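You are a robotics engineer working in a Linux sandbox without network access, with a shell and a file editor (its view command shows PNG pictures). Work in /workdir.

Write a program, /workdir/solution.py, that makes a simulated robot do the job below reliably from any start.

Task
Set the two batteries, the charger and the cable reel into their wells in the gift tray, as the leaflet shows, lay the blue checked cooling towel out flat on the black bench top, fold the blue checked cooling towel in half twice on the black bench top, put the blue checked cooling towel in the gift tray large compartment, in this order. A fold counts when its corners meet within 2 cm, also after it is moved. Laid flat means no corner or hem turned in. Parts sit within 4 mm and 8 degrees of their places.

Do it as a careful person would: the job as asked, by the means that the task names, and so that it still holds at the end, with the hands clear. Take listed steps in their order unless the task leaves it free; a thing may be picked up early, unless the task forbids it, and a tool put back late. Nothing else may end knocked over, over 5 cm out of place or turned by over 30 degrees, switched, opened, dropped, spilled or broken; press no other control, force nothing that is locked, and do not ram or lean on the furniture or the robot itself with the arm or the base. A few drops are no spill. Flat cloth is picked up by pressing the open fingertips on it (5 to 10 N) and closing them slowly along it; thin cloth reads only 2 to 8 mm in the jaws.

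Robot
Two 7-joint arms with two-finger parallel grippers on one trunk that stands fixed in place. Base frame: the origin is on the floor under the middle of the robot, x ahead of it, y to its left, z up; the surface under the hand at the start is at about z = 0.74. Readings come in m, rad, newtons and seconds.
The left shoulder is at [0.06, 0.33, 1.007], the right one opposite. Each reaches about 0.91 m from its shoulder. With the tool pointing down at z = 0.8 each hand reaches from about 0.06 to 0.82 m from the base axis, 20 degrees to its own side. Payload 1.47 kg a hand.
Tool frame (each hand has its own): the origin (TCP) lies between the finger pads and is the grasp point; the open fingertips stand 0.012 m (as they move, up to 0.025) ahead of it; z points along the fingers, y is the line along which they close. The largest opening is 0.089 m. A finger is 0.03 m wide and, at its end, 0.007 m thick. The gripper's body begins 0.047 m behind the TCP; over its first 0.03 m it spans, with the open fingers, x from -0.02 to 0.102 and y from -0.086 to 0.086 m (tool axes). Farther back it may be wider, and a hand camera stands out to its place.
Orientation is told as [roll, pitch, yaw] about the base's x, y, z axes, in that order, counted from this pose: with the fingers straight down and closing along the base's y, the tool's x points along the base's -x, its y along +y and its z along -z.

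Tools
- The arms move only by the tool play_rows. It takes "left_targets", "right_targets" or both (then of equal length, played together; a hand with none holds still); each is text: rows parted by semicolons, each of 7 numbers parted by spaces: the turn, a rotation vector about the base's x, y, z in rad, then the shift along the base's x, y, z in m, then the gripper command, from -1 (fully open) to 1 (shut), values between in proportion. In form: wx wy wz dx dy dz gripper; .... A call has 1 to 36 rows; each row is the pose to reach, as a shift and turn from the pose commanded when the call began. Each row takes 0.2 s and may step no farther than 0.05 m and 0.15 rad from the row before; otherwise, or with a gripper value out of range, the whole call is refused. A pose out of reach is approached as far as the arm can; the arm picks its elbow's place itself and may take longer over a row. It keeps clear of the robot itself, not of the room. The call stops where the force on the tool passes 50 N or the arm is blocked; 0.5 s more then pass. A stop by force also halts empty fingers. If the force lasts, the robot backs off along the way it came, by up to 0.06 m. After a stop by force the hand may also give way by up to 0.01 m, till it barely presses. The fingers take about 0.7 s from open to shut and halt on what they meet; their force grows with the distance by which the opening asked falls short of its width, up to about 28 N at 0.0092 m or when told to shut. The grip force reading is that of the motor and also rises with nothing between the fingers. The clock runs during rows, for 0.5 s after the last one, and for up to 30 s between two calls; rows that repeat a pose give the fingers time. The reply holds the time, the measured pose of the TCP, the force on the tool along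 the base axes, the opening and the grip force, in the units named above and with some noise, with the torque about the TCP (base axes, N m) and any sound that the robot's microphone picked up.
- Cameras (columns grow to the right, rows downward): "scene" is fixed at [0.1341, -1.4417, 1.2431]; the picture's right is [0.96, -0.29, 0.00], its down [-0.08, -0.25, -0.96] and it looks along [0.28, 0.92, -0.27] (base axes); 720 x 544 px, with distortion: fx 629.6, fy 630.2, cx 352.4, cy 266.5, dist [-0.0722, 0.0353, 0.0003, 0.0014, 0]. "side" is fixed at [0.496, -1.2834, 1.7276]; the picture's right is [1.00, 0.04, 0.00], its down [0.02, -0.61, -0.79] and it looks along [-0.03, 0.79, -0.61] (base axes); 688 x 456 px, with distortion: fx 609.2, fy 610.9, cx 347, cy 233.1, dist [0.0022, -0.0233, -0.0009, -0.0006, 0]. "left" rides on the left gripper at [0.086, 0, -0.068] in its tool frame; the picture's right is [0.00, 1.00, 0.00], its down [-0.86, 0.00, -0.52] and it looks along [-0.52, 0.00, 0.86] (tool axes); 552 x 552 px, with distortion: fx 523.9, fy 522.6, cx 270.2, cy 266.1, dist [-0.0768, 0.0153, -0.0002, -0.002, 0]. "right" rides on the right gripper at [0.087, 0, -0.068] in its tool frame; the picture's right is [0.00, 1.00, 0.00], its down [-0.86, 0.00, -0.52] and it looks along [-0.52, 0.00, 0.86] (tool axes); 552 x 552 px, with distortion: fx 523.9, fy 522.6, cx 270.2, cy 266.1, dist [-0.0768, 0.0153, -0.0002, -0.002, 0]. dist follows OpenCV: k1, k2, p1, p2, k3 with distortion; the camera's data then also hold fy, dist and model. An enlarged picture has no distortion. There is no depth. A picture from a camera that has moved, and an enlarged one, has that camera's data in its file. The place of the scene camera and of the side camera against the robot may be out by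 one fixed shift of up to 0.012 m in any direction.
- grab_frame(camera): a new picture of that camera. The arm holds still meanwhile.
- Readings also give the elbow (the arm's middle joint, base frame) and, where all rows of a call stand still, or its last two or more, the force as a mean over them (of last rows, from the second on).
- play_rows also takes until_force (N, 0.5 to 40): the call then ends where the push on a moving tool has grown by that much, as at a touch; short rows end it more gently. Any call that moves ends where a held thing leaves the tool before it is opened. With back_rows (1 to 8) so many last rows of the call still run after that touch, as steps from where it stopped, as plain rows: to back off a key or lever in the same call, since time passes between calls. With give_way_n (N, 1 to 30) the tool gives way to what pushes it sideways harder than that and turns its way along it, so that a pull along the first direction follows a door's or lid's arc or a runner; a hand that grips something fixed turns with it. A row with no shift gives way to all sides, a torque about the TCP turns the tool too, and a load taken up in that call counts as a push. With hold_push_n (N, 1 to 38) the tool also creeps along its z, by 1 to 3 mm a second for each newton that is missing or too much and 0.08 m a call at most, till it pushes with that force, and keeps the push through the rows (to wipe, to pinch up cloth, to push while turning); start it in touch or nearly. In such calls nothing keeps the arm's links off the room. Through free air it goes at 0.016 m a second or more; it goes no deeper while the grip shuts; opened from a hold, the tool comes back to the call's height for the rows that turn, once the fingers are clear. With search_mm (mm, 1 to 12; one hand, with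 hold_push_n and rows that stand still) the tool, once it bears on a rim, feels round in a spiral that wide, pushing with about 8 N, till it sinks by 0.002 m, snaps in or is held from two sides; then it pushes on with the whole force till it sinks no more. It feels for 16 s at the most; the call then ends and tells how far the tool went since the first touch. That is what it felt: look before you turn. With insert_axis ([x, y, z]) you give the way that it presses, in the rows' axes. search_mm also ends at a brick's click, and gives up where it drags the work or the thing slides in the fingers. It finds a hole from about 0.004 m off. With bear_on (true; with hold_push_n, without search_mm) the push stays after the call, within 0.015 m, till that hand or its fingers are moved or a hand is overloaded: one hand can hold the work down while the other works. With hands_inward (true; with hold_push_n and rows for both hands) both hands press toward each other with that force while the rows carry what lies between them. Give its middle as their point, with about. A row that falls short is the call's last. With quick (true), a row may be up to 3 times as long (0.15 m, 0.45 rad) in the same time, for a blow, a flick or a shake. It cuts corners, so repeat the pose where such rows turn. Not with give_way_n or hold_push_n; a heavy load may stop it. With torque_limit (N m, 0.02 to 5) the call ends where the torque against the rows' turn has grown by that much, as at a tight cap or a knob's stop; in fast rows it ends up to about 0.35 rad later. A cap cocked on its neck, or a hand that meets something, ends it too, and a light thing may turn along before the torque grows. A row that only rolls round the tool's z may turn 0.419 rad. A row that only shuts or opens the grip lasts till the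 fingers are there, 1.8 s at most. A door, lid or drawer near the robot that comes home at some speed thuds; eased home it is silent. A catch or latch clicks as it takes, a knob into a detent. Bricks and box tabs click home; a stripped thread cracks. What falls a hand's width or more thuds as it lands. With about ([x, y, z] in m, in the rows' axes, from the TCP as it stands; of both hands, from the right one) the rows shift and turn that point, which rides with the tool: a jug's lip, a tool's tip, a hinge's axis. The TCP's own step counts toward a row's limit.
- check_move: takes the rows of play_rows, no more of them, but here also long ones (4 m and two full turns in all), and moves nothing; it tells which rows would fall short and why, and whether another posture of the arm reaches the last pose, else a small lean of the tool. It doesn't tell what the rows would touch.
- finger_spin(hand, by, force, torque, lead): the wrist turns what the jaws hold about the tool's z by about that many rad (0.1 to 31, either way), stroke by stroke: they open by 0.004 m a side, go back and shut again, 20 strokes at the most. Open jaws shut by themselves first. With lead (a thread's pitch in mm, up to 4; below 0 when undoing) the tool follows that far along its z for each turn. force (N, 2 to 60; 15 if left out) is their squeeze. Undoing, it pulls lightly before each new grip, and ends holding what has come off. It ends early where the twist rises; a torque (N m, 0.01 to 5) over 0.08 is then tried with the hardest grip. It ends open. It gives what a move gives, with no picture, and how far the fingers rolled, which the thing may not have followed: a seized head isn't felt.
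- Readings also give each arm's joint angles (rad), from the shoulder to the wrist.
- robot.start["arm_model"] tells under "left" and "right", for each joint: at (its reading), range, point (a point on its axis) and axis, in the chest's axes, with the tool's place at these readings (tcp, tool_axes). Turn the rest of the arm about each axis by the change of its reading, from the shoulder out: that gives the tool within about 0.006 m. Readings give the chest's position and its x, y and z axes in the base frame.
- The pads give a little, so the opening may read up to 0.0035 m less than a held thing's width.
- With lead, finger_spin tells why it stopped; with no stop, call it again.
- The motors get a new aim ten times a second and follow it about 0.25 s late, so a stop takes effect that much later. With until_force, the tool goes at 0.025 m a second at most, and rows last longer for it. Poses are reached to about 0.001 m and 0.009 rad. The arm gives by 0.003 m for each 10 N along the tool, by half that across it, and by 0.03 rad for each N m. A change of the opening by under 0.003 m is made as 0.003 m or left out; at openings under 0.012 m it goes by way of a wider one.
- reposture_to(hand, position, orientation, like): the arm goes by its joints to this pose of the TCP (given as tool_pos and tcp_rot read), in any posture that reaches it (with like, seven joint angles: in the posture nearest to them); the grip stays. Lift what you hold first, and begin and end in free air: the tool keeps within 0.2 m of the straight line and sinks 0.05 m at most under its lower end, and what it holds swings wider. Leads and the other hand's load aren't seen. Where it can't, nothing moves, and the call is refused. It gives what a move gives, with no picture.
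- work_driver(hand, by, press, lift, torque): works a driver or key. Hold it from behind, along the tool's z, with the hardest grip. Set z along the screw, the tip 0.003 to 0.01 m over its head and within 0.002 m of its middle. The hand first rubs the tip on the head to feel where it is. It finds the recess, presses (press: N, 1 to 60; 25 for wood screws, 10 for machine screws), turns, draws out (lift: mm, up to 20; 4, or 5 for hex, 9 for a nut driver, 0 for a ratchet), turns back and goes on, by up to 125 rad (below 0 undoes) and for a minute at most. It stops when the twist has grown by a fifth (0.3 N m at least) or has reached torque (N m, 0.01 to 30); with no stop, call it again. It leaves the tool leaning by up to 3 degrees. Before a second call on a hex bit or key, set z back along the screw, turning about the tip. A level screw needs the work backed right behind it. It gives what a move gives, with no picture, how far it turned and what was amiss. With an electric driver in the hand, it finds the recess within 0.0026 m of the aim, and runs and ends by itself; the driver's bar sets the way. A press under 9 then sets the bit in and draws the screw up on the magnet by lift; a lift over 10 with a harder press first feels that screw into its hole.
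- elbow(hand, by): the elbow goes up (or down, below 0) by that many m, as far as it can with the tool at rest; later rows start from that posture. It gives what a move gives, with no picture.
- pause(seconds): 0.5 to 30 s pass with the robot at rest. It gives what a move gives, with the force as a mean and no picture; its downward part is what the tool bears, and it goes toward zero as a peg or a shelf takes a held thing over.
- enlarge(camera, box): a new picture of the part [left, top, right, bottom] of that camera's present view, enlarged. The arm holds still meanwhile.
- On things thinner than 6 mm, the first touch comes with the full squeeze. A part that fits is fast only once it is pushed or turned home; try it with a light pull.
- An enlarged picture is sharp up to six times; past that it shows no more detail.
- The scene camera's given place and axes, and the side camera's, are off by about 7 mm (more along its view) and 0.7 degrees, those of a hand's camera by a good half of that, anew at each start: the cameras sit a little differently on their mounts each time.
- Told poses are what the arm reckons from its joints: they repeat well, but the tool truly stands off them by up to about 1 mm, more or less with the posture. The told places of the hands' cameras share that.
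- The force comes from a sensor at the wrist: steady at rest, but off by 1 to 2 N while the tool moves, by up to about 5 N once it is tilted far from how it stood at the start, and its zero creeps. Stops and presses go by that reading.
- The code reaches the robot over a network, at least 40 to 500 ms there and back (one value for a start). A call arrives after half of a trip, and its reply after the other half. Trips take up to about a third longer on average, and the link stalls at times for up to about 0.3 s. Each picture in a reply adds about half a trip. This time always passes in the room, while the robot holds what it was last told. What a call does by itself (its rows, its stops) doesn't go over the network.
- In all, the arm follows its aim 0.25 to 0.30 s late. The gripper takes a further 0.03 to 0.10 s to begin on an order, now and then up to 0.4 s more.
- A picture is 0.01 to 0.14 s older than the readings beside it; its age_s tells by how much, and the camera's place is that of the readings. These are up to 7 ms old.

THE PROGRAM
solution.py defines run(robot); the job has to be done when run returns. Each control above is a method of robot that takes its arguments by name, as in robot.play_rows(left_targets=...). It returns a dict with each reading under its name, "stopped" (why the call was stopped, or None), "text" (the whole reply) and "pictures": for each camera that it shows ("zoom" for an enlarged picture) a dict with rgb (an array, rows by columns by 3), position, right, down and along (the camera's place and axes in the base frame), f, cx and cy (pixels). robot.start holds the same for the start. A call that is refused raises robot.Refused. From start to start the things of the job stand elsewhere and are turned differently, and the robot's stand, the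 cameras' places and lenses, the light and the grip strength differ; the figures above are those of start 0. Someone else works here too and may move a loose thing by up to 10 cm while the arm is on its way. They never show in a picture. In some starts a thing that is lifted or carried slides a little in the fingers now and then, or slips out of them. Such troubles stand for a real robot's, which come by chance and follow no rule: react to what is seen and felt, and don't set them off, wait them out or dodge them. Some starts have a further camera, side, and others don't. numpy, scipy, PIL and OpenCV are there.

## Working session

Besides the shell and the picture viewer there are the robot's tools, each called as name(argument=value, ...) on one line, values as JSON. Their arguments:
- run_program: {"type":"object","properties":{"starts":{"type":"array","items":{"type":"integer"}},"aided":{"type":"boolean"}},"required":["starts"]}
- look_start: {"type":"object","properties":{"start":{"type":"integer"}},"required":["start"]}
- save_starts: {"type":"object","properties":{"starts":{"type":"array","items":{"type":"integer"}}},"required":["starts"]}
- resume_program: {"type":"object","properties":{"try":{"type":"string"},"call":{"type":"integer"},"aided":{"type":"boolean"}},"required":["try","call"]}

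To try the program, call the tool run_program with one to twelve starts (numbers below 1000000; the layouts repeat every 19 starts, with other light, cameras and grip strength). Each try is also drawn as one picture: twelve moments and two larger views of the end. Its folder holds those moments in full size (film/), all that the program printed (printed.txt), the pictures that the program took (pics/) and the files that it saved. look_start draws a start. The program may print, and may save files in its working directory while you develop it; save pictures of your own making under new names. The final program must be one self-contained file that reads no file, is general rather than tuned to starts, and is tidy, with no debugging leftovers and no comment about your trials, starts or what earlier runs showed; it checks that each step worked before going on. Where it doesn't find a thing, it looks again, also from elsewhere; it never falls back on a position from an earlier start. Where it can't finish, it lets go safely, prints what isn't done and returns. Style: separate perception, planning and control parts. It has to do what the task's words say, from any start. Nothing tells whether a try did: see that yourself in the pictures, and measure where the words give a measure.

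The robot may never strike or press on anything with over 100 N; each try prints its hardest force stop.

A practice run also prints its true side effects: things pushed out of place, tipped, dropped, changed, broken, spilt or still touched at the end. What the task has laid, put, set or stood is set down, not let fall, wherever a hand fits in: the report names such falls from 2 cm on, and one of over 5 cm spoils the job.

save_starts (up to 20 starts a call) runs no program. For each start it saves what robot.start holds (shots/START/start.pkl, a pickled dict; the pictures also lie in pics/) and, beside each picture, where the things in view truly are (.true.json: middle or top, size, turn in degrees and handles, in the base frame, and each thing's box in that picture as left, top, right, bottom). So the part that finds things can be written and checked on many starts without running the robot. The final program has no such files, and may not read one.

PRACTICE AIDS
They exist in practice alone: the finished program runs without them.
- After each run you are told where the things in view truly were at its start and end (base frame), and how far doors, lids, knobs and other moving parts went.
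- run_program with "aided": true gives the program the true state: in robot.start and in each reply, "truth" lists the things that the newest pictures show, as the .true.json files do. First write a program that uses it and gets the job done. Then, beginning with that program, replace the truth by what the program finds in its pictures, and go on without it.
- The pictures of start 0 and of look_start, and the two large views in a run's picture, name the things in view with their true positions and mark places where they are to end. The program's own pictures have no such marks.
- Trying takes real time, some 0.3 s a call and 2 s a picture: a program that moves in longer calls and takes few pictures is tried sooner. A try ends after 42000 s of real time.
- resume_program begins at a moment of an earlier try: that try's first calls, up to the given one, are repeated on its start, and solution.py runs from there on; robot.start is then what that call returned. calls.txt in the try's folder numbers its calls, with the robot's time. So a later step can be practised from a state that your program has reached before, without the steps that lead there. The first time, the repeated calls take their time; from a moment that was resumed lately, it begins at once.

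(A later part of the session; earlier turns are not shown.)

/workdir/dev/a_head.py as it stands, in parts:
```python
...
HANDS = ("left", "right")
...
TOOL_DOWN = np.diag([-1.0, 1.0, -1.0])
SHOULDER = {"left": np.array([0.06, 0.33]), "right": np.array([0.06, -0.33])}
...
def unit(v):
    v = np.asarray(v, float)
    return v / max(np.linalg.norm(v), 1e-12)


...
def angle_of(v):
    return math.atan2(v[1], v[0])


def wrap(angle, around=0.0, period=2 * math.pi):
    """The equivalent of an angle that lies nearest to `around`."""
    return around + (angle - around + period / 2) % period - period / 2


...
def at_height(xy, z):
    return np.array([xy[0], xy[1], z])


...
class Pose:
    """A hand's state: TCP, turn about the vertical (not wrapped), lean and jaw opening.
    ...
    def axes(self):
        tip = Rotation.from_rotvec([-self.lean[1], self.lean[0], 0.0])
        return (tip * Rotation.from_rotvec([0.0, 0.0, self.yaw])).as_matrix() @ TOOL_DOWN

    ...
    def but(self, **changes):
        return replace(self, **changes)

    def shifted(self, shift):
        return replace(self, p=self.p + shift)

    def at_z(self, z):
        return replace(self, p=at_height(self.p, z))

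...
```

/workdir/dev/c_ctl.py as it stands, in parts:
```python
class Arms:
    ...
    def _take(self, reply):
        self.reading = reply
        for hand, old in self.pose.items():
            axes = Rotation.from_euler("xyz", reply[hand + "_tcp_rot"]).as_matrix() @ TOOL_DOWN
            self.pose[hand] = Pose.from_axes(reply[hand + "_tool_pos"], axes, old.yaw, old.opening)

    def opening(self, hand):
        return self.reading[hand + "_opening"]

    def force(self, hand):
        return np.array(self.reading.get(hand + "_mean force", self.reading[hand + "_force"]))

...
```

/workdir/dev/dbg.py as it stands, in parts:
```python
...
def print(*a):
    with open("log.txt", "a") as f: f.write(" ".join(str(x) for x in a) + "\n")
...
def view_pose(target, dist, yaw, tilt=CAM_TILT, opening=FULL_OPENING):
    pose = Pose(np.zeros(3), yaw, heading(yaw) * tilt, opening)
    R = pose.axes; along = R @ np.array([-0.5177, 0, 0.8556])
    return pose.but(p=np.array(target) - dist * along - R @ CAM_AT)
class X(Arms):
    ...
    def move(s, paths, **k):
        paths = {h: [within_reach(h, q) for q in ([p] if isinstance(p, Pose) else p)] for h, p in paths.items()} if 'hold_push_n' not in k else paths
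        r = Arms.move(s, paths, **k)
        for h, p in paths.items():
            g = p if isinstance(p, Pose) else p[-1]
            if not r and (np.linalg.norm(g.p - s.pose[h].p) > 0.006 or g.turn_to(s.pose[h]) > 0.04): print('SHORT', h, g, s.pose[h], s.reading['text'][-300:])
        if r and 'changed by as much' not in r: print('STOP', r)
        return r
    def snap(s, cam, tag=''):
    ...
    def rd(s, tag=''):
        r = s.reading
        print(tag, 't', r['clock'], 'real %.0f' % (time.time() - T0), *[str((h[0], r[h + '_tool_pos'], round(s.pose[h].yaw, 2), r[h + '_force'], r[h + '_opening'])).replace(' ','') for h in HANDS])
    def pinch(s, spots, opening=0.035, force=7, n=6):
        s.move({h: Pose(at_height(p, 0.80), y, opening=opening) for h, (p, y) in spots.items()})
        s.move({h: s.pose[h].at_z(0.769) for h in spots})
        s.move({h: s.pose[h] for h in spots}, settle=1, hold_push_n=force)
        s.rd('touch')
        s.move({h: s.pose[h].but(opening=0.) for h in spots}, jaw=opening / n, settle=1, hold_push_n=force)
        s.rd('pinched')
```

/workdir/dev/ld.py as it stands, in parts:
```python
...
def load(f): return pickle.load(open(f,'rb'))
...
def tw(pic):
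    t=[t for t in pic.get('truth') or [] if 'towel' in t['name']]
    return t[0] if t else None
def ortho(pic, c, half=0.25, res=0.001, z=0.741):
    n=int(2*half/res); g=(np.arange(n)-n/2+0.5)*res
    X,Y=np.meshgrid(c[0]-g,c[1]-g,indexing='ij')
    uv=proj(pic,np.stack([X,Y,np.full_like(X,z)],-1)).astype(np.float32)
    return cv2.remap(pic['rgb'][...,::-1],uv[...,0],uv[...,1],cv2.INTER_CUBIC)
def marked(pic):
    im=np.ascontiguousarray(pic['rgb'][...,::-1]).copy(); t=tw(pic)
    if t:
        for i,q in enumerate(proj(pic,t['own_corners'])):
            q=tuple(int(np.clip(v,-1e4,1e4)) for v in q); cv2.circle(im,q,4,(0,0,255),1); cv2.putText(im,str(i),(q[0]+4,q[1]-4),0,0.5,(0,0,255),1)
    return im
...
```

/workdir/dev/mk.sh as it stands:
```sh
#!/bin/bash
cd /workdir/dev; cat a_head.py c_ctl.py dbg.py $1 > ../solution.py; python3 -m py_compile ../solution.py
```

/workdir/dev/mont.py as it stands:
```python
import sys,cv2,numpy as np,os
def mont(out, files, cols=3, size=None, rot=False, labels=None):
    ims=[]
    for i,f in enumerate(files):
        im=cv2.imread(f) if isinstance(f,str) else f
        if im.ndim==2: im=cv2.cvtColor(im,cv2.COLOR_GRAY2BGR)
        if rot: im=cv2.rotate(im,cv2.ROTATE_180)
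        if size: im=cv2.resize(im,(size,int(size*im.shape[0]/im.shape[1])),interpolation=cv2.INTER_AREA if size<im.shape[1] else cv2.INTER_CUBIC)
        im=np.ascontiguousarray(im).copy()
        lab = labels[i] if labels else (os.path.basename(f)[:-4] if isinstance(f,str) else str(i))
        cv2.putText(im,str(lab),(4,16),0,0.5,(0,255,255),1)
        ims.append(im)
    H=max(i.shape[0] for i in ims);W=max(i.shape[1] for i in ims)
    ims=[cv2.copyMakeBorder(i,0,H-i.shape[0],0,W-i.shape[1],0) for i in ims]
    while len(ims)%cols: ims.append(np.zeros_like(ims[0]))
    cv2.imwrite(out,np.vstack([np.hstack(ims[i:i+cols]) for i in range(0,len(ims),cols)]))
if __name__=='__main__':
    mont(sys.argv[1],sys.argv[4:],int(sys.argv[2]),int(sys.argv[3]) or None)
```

```bash
cd /workdir; cat > dev/e1.py <<'E'
TIP = 0.024
def tip_pose(p, yaw, lean=(0, 0), opening=0.):
    q = Pose(p, yaw, lean, opening)
    return q.shifted(-TIP * q.axes[:, 2])
YL, YR = 1.5 * math.pi, -1.5 * math.pi
def both(x, z, yc, d, fwd=0., opening=0.):
    return {'left': tip_pose([x, yc + d / 2, z], YL, (fwd, 0), opening), 'right': tip_pose([x, yc - d / 2, z], YR, (fwd, 0), opening)}
def seq(ps): return {h: [p[h] for p in ps] for h in HANDS}
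def look(a, x, y):
    a.move({'left': view_pose([x, y, 0.74], 0.5, math.pi * 1.5, 0.4), 'right': Pose([0.4, -0.35, 1.0], -4.7)})
    a.snap('left')
def run(robot):
    a = X(robot)
    bx, by = 0.67, -0.17
    cs = np.array([[0.673,-0.08,0.755],[0.421,-0.112,0.741],[0.398,0.281,0.744],[0.678,0.252,0.748]])
    sp = {'left': (cs[2][:2] + [0.012, -0.016], YL), 'right': (cs[1][:2] + [0.012, 0.016], YR)}
    a.move({h: Pose(at_height(p, 0.88), y, opening=0.045) for h, (p, y) in sp.items()})
    a.pinch(sp, opening=0.045, n=8)
    a.snap('left'); a.snap('right')
    yc = 0.10; d = 0.35
    a.move(both(0.42, 0.85, yc, d), step=0.03); a.rd('lift')
    a.snap('left'); a.snap('right')
    if min(a.opening(h) for h in HANDS) < 0.0003: return
    a.move(both(0.55, 1.08, yc, d), step=0.03, settle=2); a.rd('up')
    f0 = a.force('left')[1] - a.force('right')[1]
    for k in range(5):
        d += 0.008
        r = a.move(both(0.55, 1.08, yc, d), settle=2); a.rd('stretch %.3f' % d)
        if abs(a.force('left')[1] - a.force('right')[1] - f0) > 1.5: break
    d -= 0.008
    a.snap('side')
    x1 = bx - 0.31
    a.move(seq([both(x1 + 0.37, 1.07, yc, d, -0.5), both(x1 + 0.28, 0.99, yc, d, -0.5), both(x1 + 0.14, 0.85, yc, d, -0.6), both(x1, 0.752, yc, d, -0.7)]), step=0.03); a.rd('laid')
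    a.snap('left'); a.snap('right')
    a.move({h: a.pose[h].but(opening=0.025) for h in HANDS}, jaw=0.015)
    a.move({h: [a.pose[h].shifted([-0.03, 0, 0.01]), a.pose[h].shifted([-0.03, 0, 0.12])] for h in HANDS})
    look(a, bx - 0.16, yc)
E
dev/mk.sh e1.py
```

```text
(no output)
```

resume_program(try="010_start18", call=44, aided=true)

```text
start 18: the program ran to its end; ended at 160 s after 21 calls; force stops 0; side effects: none; picture: runs/011_start18/film.png
truly, at the start (base frame, m): gift battery middle [0.581, -0.198, 0.749], turned -75.0 degrees; gift battery middle [0.354, -0.401, 0.749], turned 2.0 degrees; charger middle [0.384, -0.48, 0.751], turned 60.0 degrees; cable reel middle [0.451, -0.26, 0.749], turned 124.0 degrees; blue checked cooling towel middle [0.544, 0.193, 0.755], its own corners [[0.497, 0.253, 0.741], [0.434, 0.2, 0.741], [0.674, 0.188, 0.741], [0.699, 0.255, 0.741]], 31% lying open; black bench top top [0.67, -0.17, 0.74], turned 90.0 degrees; gift tray large compartment top [0.56, -0.441, 0.744], turned -90.0 degrees; gift tray middle [0.56, -0.49, 0.755], turned -90.0 degrees
truly, at the end (base frame, m): gift battery middle [0.581, -0.198, 0.75], turned -75.0 degrees; gift battery middle [0.354, -0.401, 0.749], turned 2.0 degrees; charger middle [0.384, -0.48, 0.751], turned 60.0 degrees; cable reel middle [0.451, -0.26, 0.749], turned 124.0 degrees; blue checked cooling towel middle [0.481, 0.097, 0.741], its own corners [[0.622, -0.097, 0.75], [0.357, -0.085, 0.741], [0.337, 0.293, 0.75], [0.616, 0.284, 0.748]], 98% lying open; black bench top top [0.67, -0.17, 0.74], turned 90.0 degrees; gift tray large compartment top [0.56, -0.441, 0.744], turned -90.0 degrees; gift tray middle [0.56, -0.49,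 0.755], turned -90.0 degrees
```

```bash
cd /workdir; d=$(ls -d runs/* | tail -1); cat $d/log.txt | cut -c1-260; python3 dev/ld.py 4 400 "$d/snap*"
```

```text
touch t 119.7 real 412 ('l',[0.4103,0.2648,0.7649],4.72,[-0.7,0.9,3.5],0.0446) ('r',[0.4339,-0.0944,0.7651],-4.71,[-0.4,-0.7,3.3],0.0454)
pinched t 128.7 real 452 ('l',[0.4116,0.2641,0.7661],4.71,[-0.8,-0.9,6.9],0.0025) ('r',[0.4361,-0.0936,0.7664],-4.72,[1.1,-0.8,6.7],0.0061)
  snap 0 left  0.761 [[0.69,-0.086,0.751],[0.433,-0.103,0.741],[0.412,0.276,0.75],[0.666,0.265,0.748]] 0.87
  snap 1 right  0.761 [[0.69,-0.086,0.751],[0.433,-0.103,0.741],[0.412,0.276,0.75],[0.666,0.265,0.748]] 0.87
lift t 131.8 real 471 ('l',[0.4175,0.2762,0.8704],4.71,[-0.1,0.0,0.0],0.0025) ('r',[0.4175,-0.0762,0.8692],-4.71,[0.1,0.5,-0.6],0.0025)
  snap 2 left  0.86 [[0.642,-0.09,0.752],[0.416,-0.082,0.842],[0.418,0.288,0.855],[0.638,0.282,0.748]] 0.84
  snap 3 right  0.86 [[0.642,-0.09,0.752],[0.416,-0.082,0.842],[0.418,0.288,0.855],[0.638,0.282,0.748]] 0.84
up t 137.0 real 495 ('l',[0.5504,0.2748,1.1044],4.71,[-0.3,0.4,0.1],0.0025) ('r',[0.5488,-0.0753,1.1038],-4.71,[-0.1,0.4,-0.4],0.0025)
stretch 0.358 t 138.8 real 503 ('l',[0.5497,0.2788,1.1034],4.72,[0.0,-0.2,0.2],0.0025) ('r',[0.5503,-0.0785,1.1041],-4.71,[-0.3,0.5,-0.4],0.0025)
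stretch 0.366 t 140.5 real 509 ('l',[0.5504,0.2827,1.1044],4.71,[-0.2,-1.0,0.0],0.0025) ('r',[0.5499,-0.0833,1.1042],-4.71,[-0.3,1.0,-0.4],0.0025)
  snap 4 side  1.094 [[0.575,-0.09,0.822],[0.548,-0.089,1.076],[0.55,0.295,1.088],[0.561,0.287,0.823]] 0.1
laid t 150.7 real 554 ('l',[0.3454,0.2797,0.7705],4.71,[-0.2,-0.1,0.6],0.0025) ('r',[0.3454,-0.0783,0.7703],-4.71,[2.0,-0.9,-0.6],0.0025)
  snap 5 left  0.762 [[0.622,-0.097,0.75],[0.363,-0.086,0.748],[0.356,0.292,0.758],[0.616,0.285,0.748]] 0.96
  snap 6 right  0.762 [[0.622,-0.097,0.75],[0.363,-0.086,0.748],[0.356,0.292,0.757],[0.616,0.285,0.748]] 0.96
SHORT left Pose(p=array([0.3155, 0.2797, 0.8906]), yaw=4.709185307179586, lean=array([-0.7019964 ,  0.00224897]), opening=0.025) Pose(p=array([0.3193, 0.2799, 0.7793]), yaw=4.709915364380174, lean=array([-0.69999148,  0.0039047 ]), opening=0.025) 93, 2.852, 0.
right_elbow: [-0.088, -0.1781, 1.215]
left joints allow a turn about the tool's z of: [0.175, -0.524]
right joints allow a turn about the tool's z of: [3.142, -6.283]
chest position: [0.0, 0.0001, 1.007]
chest axes: [[1.0, 0.0, 0.0], [0.0, 1.0, 0.0], [0.0, 0.0, 1.0]]
SHORT right Pose(p=array([ 0.3156, -0.0785,  0.8905]), yaw=-4.714185307179585, lean=array([-0.70299887,  0.00126282]), opening=0.025) Pose(p=array([ 0.3151, -0.0787,  0.7809]), yaw=-4.714185307179585, lean=array([-0.70099887,  0.00125922]), opening=0.025) 93, 
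right_elbow: [-0.088, -0.1781, 1.215]
left joints allow a turn about the tool's z of: [0.175, -0.524]
right joints allow a turn about the tool's z of: [3.142, -6.283]
chest position: [0.0, 0.0001, 1.007]
chest axes: [[1.0, 0.0, 0.0], [0.0, 1.0, 0.0], [0.0, 0.0, 1.0]]
SHORT left Pose(p=array([0.51      , 0.11863214, 1.138514  ]), yaw=4.71238898038469, lean=array([-7.34788079e-17, -4.00000000e-01]), opening=0.089) Pose(p=array([0.4625, 0.1592, 1.0511]), yaw=4.706708902197565, lean=array([-0.16937891, -0.30352169]), opening=0
right_elbow: [-0.057, -0.1978, 1.2471]
left joints allow a turn about the tool's z of: [2.443, -3.491]
right joints allow a turn about the tool's z of: [2.443, -4.538]
chest position: [0.0, 0.0001, 1.007]
chest axes: [[1.0, 0.0, 0.0], [0.0, 1.0, 0.0], [0.0, 0.0, 1.0]]
SHORT right Pose(p=array([ 0.4 , -0.35,  1.  ]), yaw=-4.7, lean=array([0., 0.]), opening=0.089) Pose(p=array([ 0.3847, -0.3004,  0.9603]), yaw=-4.703119713342659, lean=array([-0.13100362, -0.00021143]), opening=0.089) .485, 2.608, 0.513, 1.1, 1.222]
right_elbow: [-0.057, -0.1978, 1.2471]
left joints allow a turn about the tool's z of: [2.443, -3.491]
right joints allow a turn about the tool's z of: [2.443, -4.538]
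chest position: [0.0, 0.0001, 1.007]
chest axes: [[1.0, 0.0, 0.0], [0.0, 1.0, 0.0], [0.0, 0.0, 1.0]]
  snap 7 left  0.753 [[0.622,-0.097,0.75],[0.357,-0.085,0.741],[0.337,0.293,0.75],[0.616,0.284,0.748]] 0.98
```

View /workdir/v/a.jpg

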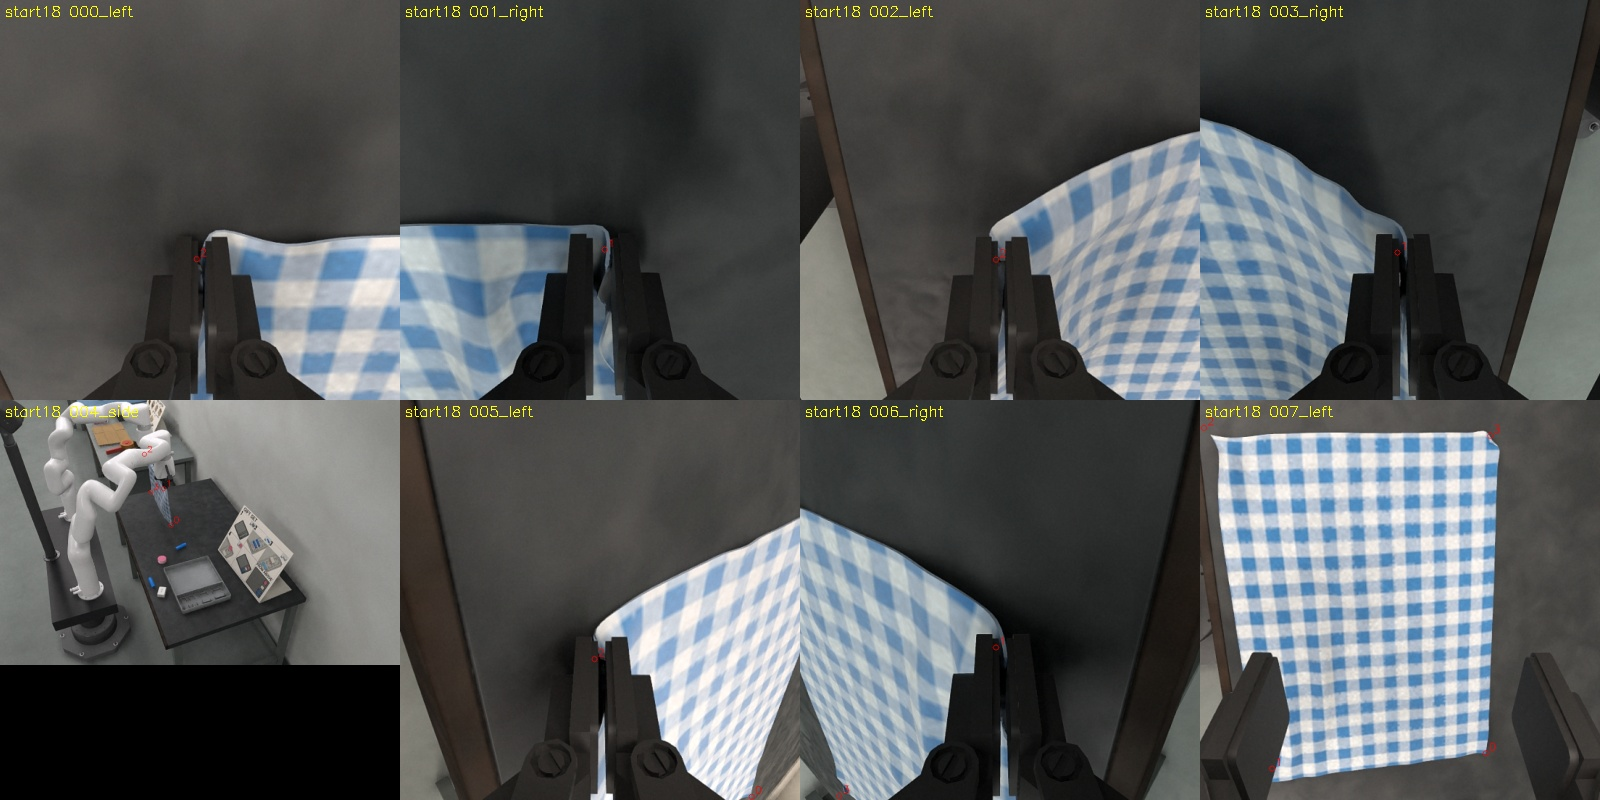

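```bash
cd /workdir; cat > dev/cz.py <<'E'
import sys; sys.path.insert(0,'dev')
from ld import *
ims=[]
for f in sys.argv[1:]:
  for g in sorted(glob.glob(f)):
    p=load(g); t=tw(p)
    for c in t['own_corners']:
        o=ortho(p,c,0.05,0.00025); cv2.circle(o,(200,200),5,(0,0,255),1); cv2.putText(o,'%.3f'%c[2],(300,390),0,0.6,(0,0,255),1); ims.append(o)
mont('v/a.jpg',ims,4,400)
E
python3 dev/cz.py 'runs/010*/snap_007*' 'runs/011*/snap_007*'; grep -n "joint angles" runs/011_start18/log.txt | head -3; cat runs/011_start18/calls.txt | tail -22
```

```text
44 110.5 s play_rows
45 114.1 s play_rows
46 116.4 s play_rows
47 118.3 s play_rows
48 119.7 s play_rows
49 128.7 s play_rows
50 129.2 s grab_frame
51 129.8 s grab_frame
52 131.8 s play_rows
53 132.2 s grab_frame
54 132.9 s grab_frame
55 137.0 s play_rows
56 138.8 s play_rows
57 140.5 s play_rows
58 141.0 s grab_frame
59 150.7 s play_rows
60 151.2 s grab_frame
61 151.9 s grab_frame
62 153.9 s play_rows
63 155.2 s play_rows
64 158.9 s play_rows
65 159.4 s grab_frame
```

View /workdir/v/a.jpg

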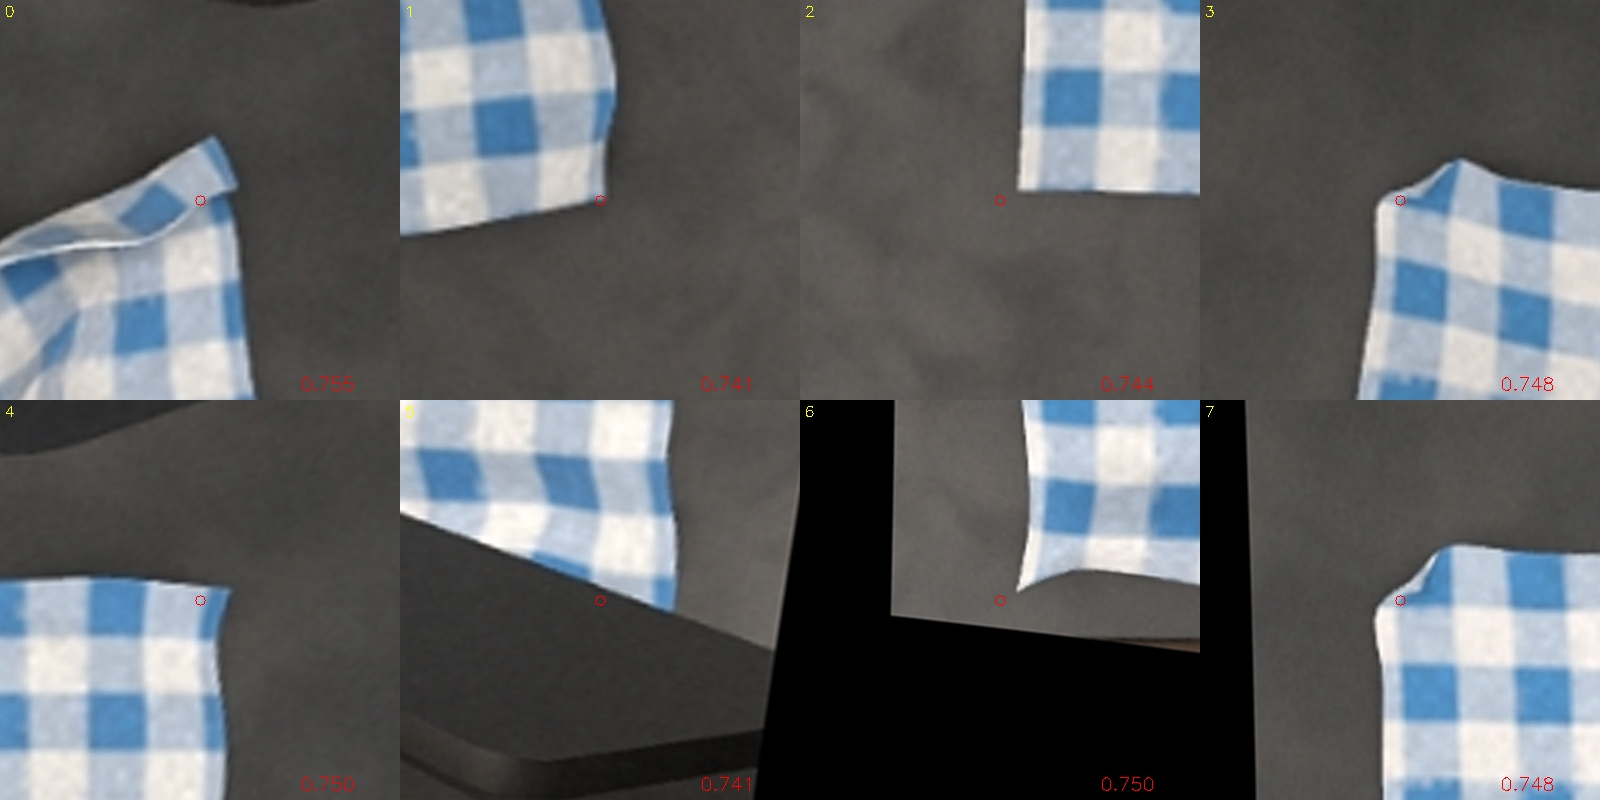

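```bash
cd /workdir; sed -i "s/, s.reading\['text'\]\[-300:\])/)/; s/print('SHORT', h, g, s.pose\[h\])/print('SHORT', h, g.p.round(3), round(g.yaw,2), g.lean.round(2), s.pose[h].p.round(3), round(s.pose[h].yaw,2), s.pose[h].lean.round(2), s.reading[h+'_joint angles'])/" dev/dbg.py; grep -n SHORT dev/dbg.py | cut -c1-80
cat >> dev/dbg.py <<'E'
TIP = 0.025
def tip_pose(p, yaw, lean=(0, 0), opening=0.):
    q = Pose(p, yaw, lean, opening)
    return q.shifted(-TIP * q.axes[:, 2])
YL, YR = 1.5 * math.pi, -1.5 * math.pi
YAW = {'left': YL, 'right': YR}
def seq(ps): return {h: [p[h] for p in ps] for h in ps[0]}
def look(a, x, y, dist=0.5):
    a.move({'left': view_pose([x, y, 0.74], dist, math.pi * 1.5, 0.4), 'right': Pose([0.4, -0.38, 1.0], -4.7)})
    a.snap('left')
E
cat > dev/e1.py <<'E'
def iron(a, h, c, inward):
    y = wrap(angle_of(inward) + math.pi / 2, 3.5 if h == 'left' else -3.5, math.pi)
    s = c[:2] + inward * 0.05
    a.move({h: [Pose(at_height(s, 0.86), y, opening=0.), Pose(at_height(s, 0.769), y, opening=0.)]}); a.rd('down')
    a.move({h: Pose(at_height(c[:2] - inward * 0.03, 0.7685), y, opening=0.)}, step=0.01); a.rd('stroked')
    a.move({h: a.pose[h].at_z(0.88)})
def run(robot):
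    a = X(robot)
    bx, by = 0.67, -0.17
    cs = np.array([[0.622,-0.097,0.75],[0.357,-0.085,0.741],[0.337,0.293,0.75],[0.616,0.284,0.748]])
    m = cs.mean(0)[:2]
    iron(a, 'left', cs[3], unit([-1, -1]))
    iron(a, 'left', cs[2], unit([1, -1]))
    iron(a, 'right', cs[0], unit([-1, 1]))
    look(a, *m)
    cs = a.cs
    sp = {'left': (cs[3][:2] + [-0.012, -0.016], YL), 'right': (cs[0][:2] + [-0.012, 0.016], YR)}
    a.move({h: Pose(at_height(p, 0.88), y, opening=0.045) for h, (p, y) in sp.items()})
    a.pinch(sp, opening=0.045, n=8)
    a.snap('left'); a.snap('right')
    goal = {'left': cs[2][:2] + [0.0, -0.016], 'right': cs[1][:2] + [0.0, 0.016]}
    def at(t, z, lean):
        return {h: tip_pose(at_height(sp[h][0] + (goal[h] - sp[h][0]) * t, 0.74 + z), YAW[h], (lean, 0)) for h in HANDS}
    a.move(at(0.06, 0.04, 0)); a.rd('lift')
    a.move(seq([at(0.25, 0.095, 0), at(0.5, 0.115, 0), at(0.75, 0.09, -0.2), at(0.92, 0.04, -0.35), at(1.0, 0.012, -0.4)]), step=0.02); a.rd('over')
    a.snap('left'); a.snap('right')
    a.move({h: a.pose[h].but(opening=0.025) for h in HANDS}, jaw=0.015)
    a.move({h: [a.pose[h].shifted([-0.015, 0, 0.03]), a.pose[h].shifted([0, 0, 0.12]).but(lean=(0, 0))] for h in HANDS})
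    look(a, *m)
E
dev/mk.sh e1.py
```

```text
23:            if not r and (np.linalg.norm(g.p - s.pose[h].p) > 0.006 or g.turn
```

resume_program(try="011_start18", call=64, aided=true)

```text
start 18: the program ran to its end; ended at 225 s after 26 calls; force stops 0; side effects: none; picture: runs/012_start18/film.png
truly, at the start (base frame, m): gift battery middle [0.581, -0.198, 0.749], turned -75.0 degrees; gift battery middle [0.354, -0.401, 0.749], turned 2.0 degrees; charger middle [0.384, -0.48, 0.751], turned 60.0 degrees; cable reel middle [0.451, -0.26, 0.749], turned 124.0 degrees; blue checked cooling towel middle [0.544, 0.193, 0.755], its own corners [[0.497, 0.253, 0.741], [0.434, 0.2, 0.741], [0.674, 0.188, 0.741], [0.699, 0.255, 0.741]], 31% lying open; black bench top top [0.67, -0.17, 0.74], turned 90.0 degrees; gift tray large compartment top [0.56, -0.441, 0.744], turned -90.0 degrees; gift tray middle [0.56, -0.49, 0.755], turned -90.0 degrees
truly, at the end (base frame, m): gift battery middle [0.581, -0.198, 0.75], turned -75.0 degrees; gift battery middle [0.354, -0.401, 0.749], turned 2.0 degrees; charger middle [0.384, -0.48, 0.751], turned 60.0 degrees; cable reel middle [0.451, -0.26, 0.749], turned 124.0 degrees; blue checked cooling towel middle [0.391, 0.103, 0.744], its own corners [[0.319, -0.087, 0.762], [0.353, -0.095, 0.741], [0.346, 0.299, 0.742], [0.329, 0.288, 0.753]], 50% lying open; black bench top top [0.67, -0.17, 0.74], turned 90.0 degrees; gift tray large compartment top [0.56, -0.441, 0.744], turned -90.0 degrees; gift tray middle [0.56, -0.49, 0.755], turned -90.0 degrees
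```

```bash
cd /workdir; d=$(ls -d runs/* | tail -1); cat $d/log.txt | cut -c1-260; python3 dev/ld.py 3 500 "$d/snap*"
```

```text
down t 164.5 real 143 ('l',[0.5802,0.2486,0.7691],2.36,[0.0,0.1,0.5],0.0) ('r',[0.3845,-0.3003,0.9599],-4.7,[0.1,-0.1,0.0],0.0778)
SHORT left [0.637 0.305 0.768] 2.36 [0. 0.] [0.581 0.25  0.769] 2.36 [0. 0.] [2.721, -1.538, -1.588, 1.279, 1.607, -1.564, -3.063]
stroked t 165.7 real 144 ('l',[0.5814,0.2502,0.7689],2.36,[-0.2,0.3,0.1],0.0) ('r',[0.3845,-0.3003,0.9599],-4.7,[0.2,-0.2,0.0],0.0778)
SHORT left [0.581 0.25  0.88 ] 2.36 [0. 0.] [0.579 0.249 0.843] 2.37 [-0.01  0.  ] [2.724, -1.429, -1.522, 1.265, 1.689, -1.653, -3.058]
down t 171.3 real 150 ('l',[0.3726,0.2588,0.7689],3.93,[-0.5,0.1,0.5],0.0) ('r',[0.3845,-0.3004,0.9599],-4.7,[0.3,0.0,-0.1],0.0778)
stroked t 173.9 real 155 ('l',[0.3159,0.314,0.7683],3.93,[-0.1,0.3,-0.1],0.0) ('r',[0.3846,-0.3002,0.9599],-4.7,[0.4,0.2,-0.1],0.0778)
down t 180.8 real 161 ('l',[0.316,0.3137,0.8798],3.93,[-0.2,0.0,0.1],0.0) ('r',[0.5864,-0.0615,0.7686],-2.36,[0.3,-0.2,-0.3],0.0)
stroked t 183.6 real 166 ('l',[0.316,0.3138,0.8798],3.93,[-0.3,0.0,0.1],0.0) ('r',[0.6435,-0.119,0.7684],-2.36,[-0.4,0.3,-0.2],0.0)
SHORT left [0.483 0.117 1.139] 4.71 [-0.  -0.4] [0.43  0.179 1.058] 4.47 [-0.   -0.27] [3.063, -0.496, -2.194, 1.396, 2.564, -1.658, -0.955]
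SHORT right [ 0.4  -0.38  1.  ] -4.7 [0. 0.] [ 0.471 -0.301  0.965] -4.01 [-0. -0.] [2.185, 0.335, -2.199, 2.241, 0.3, 1.117, 0.688]
  snap 0 left  0.753 [[0.624,-0.097,0.749],[0.357,-0.085,0.741],[0.335,0.295,0.746],[0.616,0.285,0.748]] 0.99
touch t 197.8 real 178 ('l',[0.6047,0.2697,0.7652],4.71,[-0.4,0.1,2.3],0.0457) ('r',[0.6121,-0.0813,0.7648],-4.71,[-1.0,-0.8,3.2],0.0454)
pinched t 206.9 real 213 ('l',[0.6044,0.2697,0.7695],4.71,[-3.2,-1.0,7.3],0.005) ('r',[0.6122,-0.0797,0.7668],-4.71,[-1.6,0.2,7.1],0.0068)
  snap 1 left  0.757 [[0.609,-0.089,0.745],[0.363,-0.092,0.741],[0.351,0.299,0.746],[0.604,0.283,0.749]] 0.93
  snap 2 right  0.757 [[0.609,-0.089,0.745],[0.363,-0.092,0.741],[0.351,0.299,0.746],[0.604,0.283,0.749]] 0.93
lift t 210.1 real 227 ('l',[0.5878,0.2698,0.8016],4.71,[-0.5,-0.1,0.4],0.0032) ('r',[0.5967,-0.0817,0.8009],-4.71,[-0.5,-0.1,0.1],0.0022)
over t 215.9 real 246 ('l',[0.3252,0.2793,0.7756],4.71,[0.0,-0.5,0.7],0.0029) ('r',[0.3468,-0.0692,0.7749],-4.72,[1.2,-0.7,0.4],0.0022)
  snap 3 left  0.765 [[0.355,-0.08,0.754],[0.353,-0.095,0.741],[0.346,0.299,0.741],[0.334,0.293,0.757]] 0.44
  snap 4 right  0.765 [[0.355,-0.08,0.754],[0.353,-0.095,0.741],[0.346,0.299,0.741],[0.334,0.293,0.758]] 0.44
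SHORT left [0.483 0.117 1.139] 4.71 [-0.  -0.4] [0.429 0.174 1.054] 4.71 [-0.   -0.26] [3.054, -0.503, -2.169, 1.408, 2.559, -1.648, -0.691]
SHORT right [ 0.4  -0.38  1.  ] -4.7 [0. 0.] [ 0.382 -0.277  0.965] -4.71 [-0.  0.] [2.546, 0.63, -2.489, 2.492, 0.393, 1.201, 1.375]
  snap 5 left  0.77 [[0.319,-0.087,0.762],[0.353,-0.095,0.741],[0.346,0.299,0.742],[0.329,0.288,0.753]] 0.5
```

View /workdir/v/a.jpg

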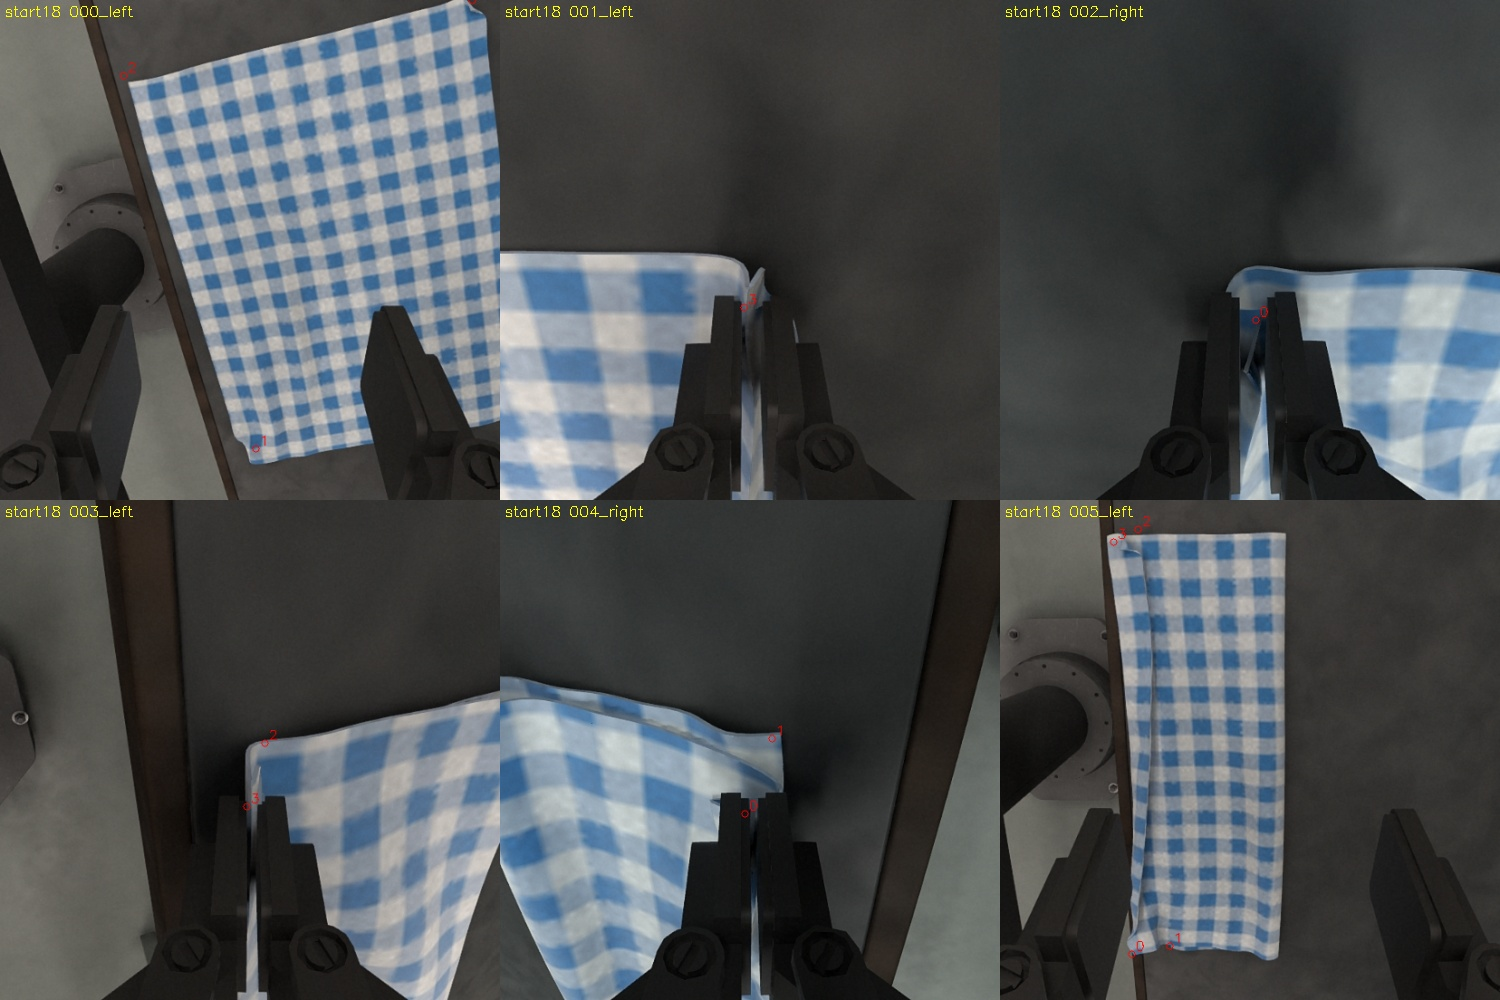

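```bash
cd /workdir
python3 - <<'E'
import pickle,numpy as np
s=pickle.load(open('shots/0/start.pkl','rb'))
for h in('left','right'):
    m=s['arm_model'][h]
    print(h,{k:v for k,v in m.items() if k!='joints'} if isinstance(m,dict) else '')
    for j in (m['joints'] if isinstance(m,dict) and 'joints' in m else m): print(j)
print([k for k in s])
E
cat runs/012_start18/calls.txt | tail -28 | tr '\n' ';'
```

```text
left {'at': [0.69639, -0.18919, -0.22515, 2.1129, -0.04451, 1.21353, -2.65063], 'range': [[-3.05433, 3.05433], [-2.02458, 2.05949], [-3.05433, 3.05433], [-0.05236, 3.15905], [-3.05433, 3.05433], [-1.65806, 3.10669], [-3.05433, 3.05433]], 'point': [[0.06, 0.33, 0.0], [0.06, 0.33, 0.0], [0.0177, 0.3653, 0.2878], [0.0638, 0.3421, 0.2974], [0.3723, 0.1812, 0.2501], [0.3723, 0.1812, 0.2501], [0.4393, 0.1453, 0.1531]], 'axis': [[0.0, 0.0, -1.0], [0.6415, 0.7671, 0.0], [0.1443, -0.1206, -0.9822], [0.457, 0.8885, -0.042], [-0.8262, 0.4416, 0.3498], [0.4712, 0.882, -0.0004], [0.0003, 0.0003, 1.0]], 'slides': [False, False, False, False, False, False, False], 'tcp': [0.4393, 0.1453, 0.0033], 'tool_axes': [[-1.0, -0.0003, 0.0003], [-0.0003, 1.0, -0.0003], [-0.0003, -0.0003, -1.0]]}
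at
range
point
axis
slides
tcp
tool_axes
right {'at': [1.42716, -0.47089, -0.88767, 2.20086, -0.37751, 1.27252, -2.4295], 'range': [[-3.05433, 3.05433], [-2.02458, 2.05949], [-3.05433, 3.05433], [-0.05236, 3.15905], [-3.05433, 3.05433], [-1.65806, 3.10669], [-3.05433, 3.05433]], 'point': [[0.06, -0.33, 0.0], [0.06, -0.33, 0.0], [0.041, -0.4616, 0.2611], [0.0855, -0.4382, 0.2761], [0.368, -0.232, 0.2445], [0.368, -0.232, 0.2445], [0.4255, -0.1823, 0.1475]], 'axis': [[0.0, 0.0, 1.0], [-0.9897, 0.1432, 0.0], [-0.065, -0.449, 0.8912], [-0.5258, 0.7744, 0.3519], [0.7236, 0.6247, -0.2936], [-0.6536, 0.7568, -0.0005], [0.0005, -0.0002, -1.0]], 'slides': [False, False, False, False, False, False, False], 'tcp': [0.4256, -0.1824, -0.0023], 'tool_axes': [[-1.0, -0.0003, -0.0005], [-0.0003, 1.0, -0.0002], [0.0005, -0.0002, -1.0]]}
at
range
point
axis
slides
tcp
tool_axes
['stopped', 'text', 'clock', 'left_tool_pos', 'left_tcp_rot', 'left_force', 'left_wrist_torque', 'left_opening', 'left_grip_force', 'left_joint angles', 'left_elbow', 'right_tool_pos', 'right_tcp_rot', 'right_force', 'right_wrist_torque', 'right_opening', 'right_grip_force', 'right_joint angles', 'right_elbow', 'chest position', 'chest axes', 'pictures', 'arm_model']
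63 155.2 s play_rows;64 158.9 s play_rows;65 164.5 s play_rows;66 165.7 s play_rows;67 167.3 s play_rows;68 171.3 s play_rows;69 173.9 s play_rows;70 175.4 s play_rows;71 180.8 s play_rows;72 183.6 s play_rows;73 185.2 s play_rows;74 188.6 s play_rows;75 189.0 s grab_frame;76 192.6 s play_rows;77 194.4 s play_rows;78 196.3 s play_rows;79 197.8 s play_rows;80 206.9 s play_rows;81 207.3 s grab_frame;82 208.0 s grab_frame;83 210.1 s play_rows;84 215.9 s play_rows;85 216.4 s grab_frame;86 217.0 s grab_frame;87 219.0 s play_rows;88 221.3 s play_rows;89 224.2 s play_rows;90 224.7 s grab_frame;
```

```bash
cd /workdir; cat >> dev/c_ctl.py <<'E'

    def swing(self, hand, pose):
        """Takes a hand to a pose by its joints, ending with the elbow up and the wrist untwisted."""
        azimuth = angle_of(pose.p[:2] - 0.247 * pose.axes[:2, 2] - SHOULDER[hand])
        side = -1 if hand == "left" else 1
        like = [side * azimuth, -0.1, 0.0, 1.9, 0.0, 1.2, side * (azimuth - pose.yaw) - math.pi]
        turn = Rotation.from_matrix(pose.axes @ TOOL_DOWN).as_euler("xyz")
        reply = self.robot.reposture_to(hand=hand, position=pose.p.tolist(), orientation=turn.tolist(), like=like)
        self.pose[hand] = self.pose[hand].but(yaw=pose.yaw)
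        self._take(reply)
E
cat >> dev/dbg.py <<'E'
def zoom(a, h, box=(176, 270, 376, 470), tag=''):
    r = a.robot.enlarge(camera=h, box=list(box))
    pic = dict(r['pictures']['zoom']); pic['truth'] = r.get('truth')
    pickle.dump(pic, open('snap_%03d_z%s%s.pkl' % (a.n, h[0], tag), 'wb')); a.n += 1
    t = [t for t in r.get('truth') or [] if 'towel' in t['name']]
    if t: a.cs = np.array(t[0]['own_corners'])
def home(a):
    for h, s in (('left', 1), ('right', -1)):
        a.swing(h, Pose([0.45, 0.33 * s, 0.95], 4.0 * s)); print(h, a.reading[h + '_joint angles'], a.reading['clock'])
E
cat > dev/e1.py <<'E'
def trial(a, h, c, inward, depth, w, still=0., force=7, end=0., k=None):
    y = wrap(angle_of(inward) + math.pi / 2, 3.5 if h == 'left' else -3.5, math.pi)
    s = c[:2] + inward * (depth - w / 2)
    a.move({h: [Pose(at_height(s, 0.86), y, opening=w), Pose(at_height(s, 0.769), y, opening=w)]})
    a.move({h: a.pose[h]}, settle=1, hold_push_n=force)
    zoom(a, h)
    last = w
    for o in (w * 0.55, w * 0.25, end):
        a.move({h: a.pose[h].but(opening=o).shifted(at_height(inward * still * (last - o) / 2, 0))}, jaw=0.007, hold_push_n=force); last = o
        if o != w * 0.55: zoom(a, h)
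        print('  o', a.opening(h), a.pose[h].p, a.cs[k])
    a.move({h: a.pose[h].at_z(0.81)}); zoom(a, h); print('  lifted', a.opening(h), a.pose[h].p, a.cs[k])
    a.move({h: a.pose[h].at_z(0.775)})
    a.move({h: a.pose[h].but(opening=0.04)}, jaw=0.015)
    a.move({h: a.pose[h].at_z(0.83)}); zoom(a, h, (126, 100, 426, 400)); print('  after', a.cs[k])
    a.move({h: a.pose[h].at_z(0.9)})
def run(robot):
    a = X(robot)
    home(a)
    cs = np.array([[0.624,-0.097,0.749],[0.357,-0.085,0.741],[0.335,0.295,0.746],[0.616,0.285,0.748]])
    trial(a, 'left', cs[2], unit([1, -1]), 0.030, 0.05, k=2)
    trial(a, 'right', a.cs[1], unit([1, 1]), 0.030, 0.05, still=1, k=1)
    trial(a, 'right', a.cs[0], unit([-1, 1]), 0.020, 0.04, still=1, k=0)
    a.move({'right': Pose([0.45, -0.35, 0.95], -4)})
    trial(a, 'left', (a.cs[2] + a.cs[3]) / 2, unit([0, -1]), 0.022, 0.04, still=1, k=2)
    look(a, 0.48, 0.1)
E
dev/mk.sh e1.py
```

```text
(no output)
```

resume_program(try="012_start18", call=74, aided=true)

```text
start 18: the program ran to its end; ended at 293 s after 65 calls; force stops 0; side effects: none; picture: runs/013_start18/film.png
truly, at the start (base frame, m): gift battery middle [0.581, -0.198, 0.749], turned -75.0 degrees; gift battery middle [0.354, -0.401, 0.749], turned 2.0 degrees; charger middle [0.384, -0.48, 0.751], turned 60.0 degrees; cable reel middle [0.451, -0.26, 0.749], turned 124.0 degrees; blue checked cooling towel middle [0.544, 0.193, 0.755], its own corners [[0.497, 0.253, 0.741], [0.434, 0.2, 0.741], [0.674, 0.188, 0.741], [0.699, 0.255, 0.741]], 31% lying open; black bench top top [0.67, -0.17, 0.74], turned 90.0 degrees; gift tray large compartment top [0.56, -0.441, 0.744], turned -90.0 degrees; gift tray middle [0.56, -0.49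, 0.755], turned -90.0 degrees
truly, at the end (base frame, m): gift battery middle [0.581, -0.198, 0.75], turned -75.0 degrees; gift battery middle [0.354, -0.401, 0.749], turned 2.0 degrees; charger middle [0.384, -0.48, 0.751], turned 60.0 degrees; cable reel middle [0.451, -0.26, 0.749], turned 124.0 degrees; blue checked cooling towel middle [0.471, 0.108, 0.742], its own corners [[0.614, -0.078, 0.752], [0.35, -0.076, 0.741], [0.343, 0.303, 0.746], [0.59, 0.298, 0.748]], 94% lying open; black bench top top [0.67, -0.17, 0.74], turned 90.0 degrees; gift tray large compartment top [0.56, -0.441, 0.744], turned -90.0 degrees; gift tray middle [0.56, -0.49, 0.755], turned -90.0 degrees
```

```bash
cd /workdir; d=$(ls -d runs/* | tail -1); cat $d/log.txt | cut -c1-260; python3 dev/ld.py 5 330 "$d/snap*"
```

```text
left [-0.054, -0.246, 0.047, 2.351, 0.019, 1.035, 0.84] 193.8
right [-0.054, -0.244, 0.054, 2.347, 0.014, 1.038, 0.848] 197.6
  o 0.0284 [0.3425 0.2895 0.7664] [0.335 0.295 0.747]
  o 0.0119 [0.3413 0.29   0.7666] [0.338 0.292 0.747]
  o 0.0014 [0.3407 0.29   0.7662] [0.34  0.289 0.744]
  lifted 0.0014 [0.3384 0.2904 0.8065] [0.338 0.29  0.784]
  after [0.325 0.303 0.747]
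  o 0.0281 [ 0.3572 -0.0671  0.7656] [ 0.345 -0.078  0.741]
  o 0.0119 [ 0.3626 -0.0619  0.766 ] [ 0.359 -0.064  0.741]
  o 0.0029 [ 0.3651 -0.0596  0.7661] [ 0.364 -0.059  0.741]
  lifted 0.0029 [ 0.365  -0.0589  0.8068] [ 0.364 -0.058  0.781]
  after [ 0.35  -0.076  0.741]
  o 0.0216 [ 0.6114 -0.0753  0.7669] [ 0.618 -0.083  0.744]
  o 0.0061 [ 0.607  -0.0703  0.7668] [ 0.606 -0.07   0.743]
  o 0.0 [ 0.6048 -0.0685  0.7666] [ 0.604 -0.068  0.741]
  lifted 0.0 [ 0.6017 -0.0668  0.8054] [ 0.613 -0.078  0.752]
  after [ 0.614 -0.078  0.752]
  o 0.0223 [0.4628 0.2895 0.7662] [0.324 0.302 0.745]
  o 0.0104 [0.4638 0.2843 0.7666] [0.332 0.304 0.745]
  o 0.0029 [0.4636 0.2803 0.7661] [0.337 0.305 0.744]
  lifted 0.0025 [0.4619 0.2779 0.8071] [0.346 0.303 0.744]
  after [0.343 0.303 0.746]
  snap 20 left  0.761 [[0.614,-0.078,0.752],[0.35,-0.076,0.741],[0.343,0.303,0.746],[0.59,0.298,0.748]] 0.94
```

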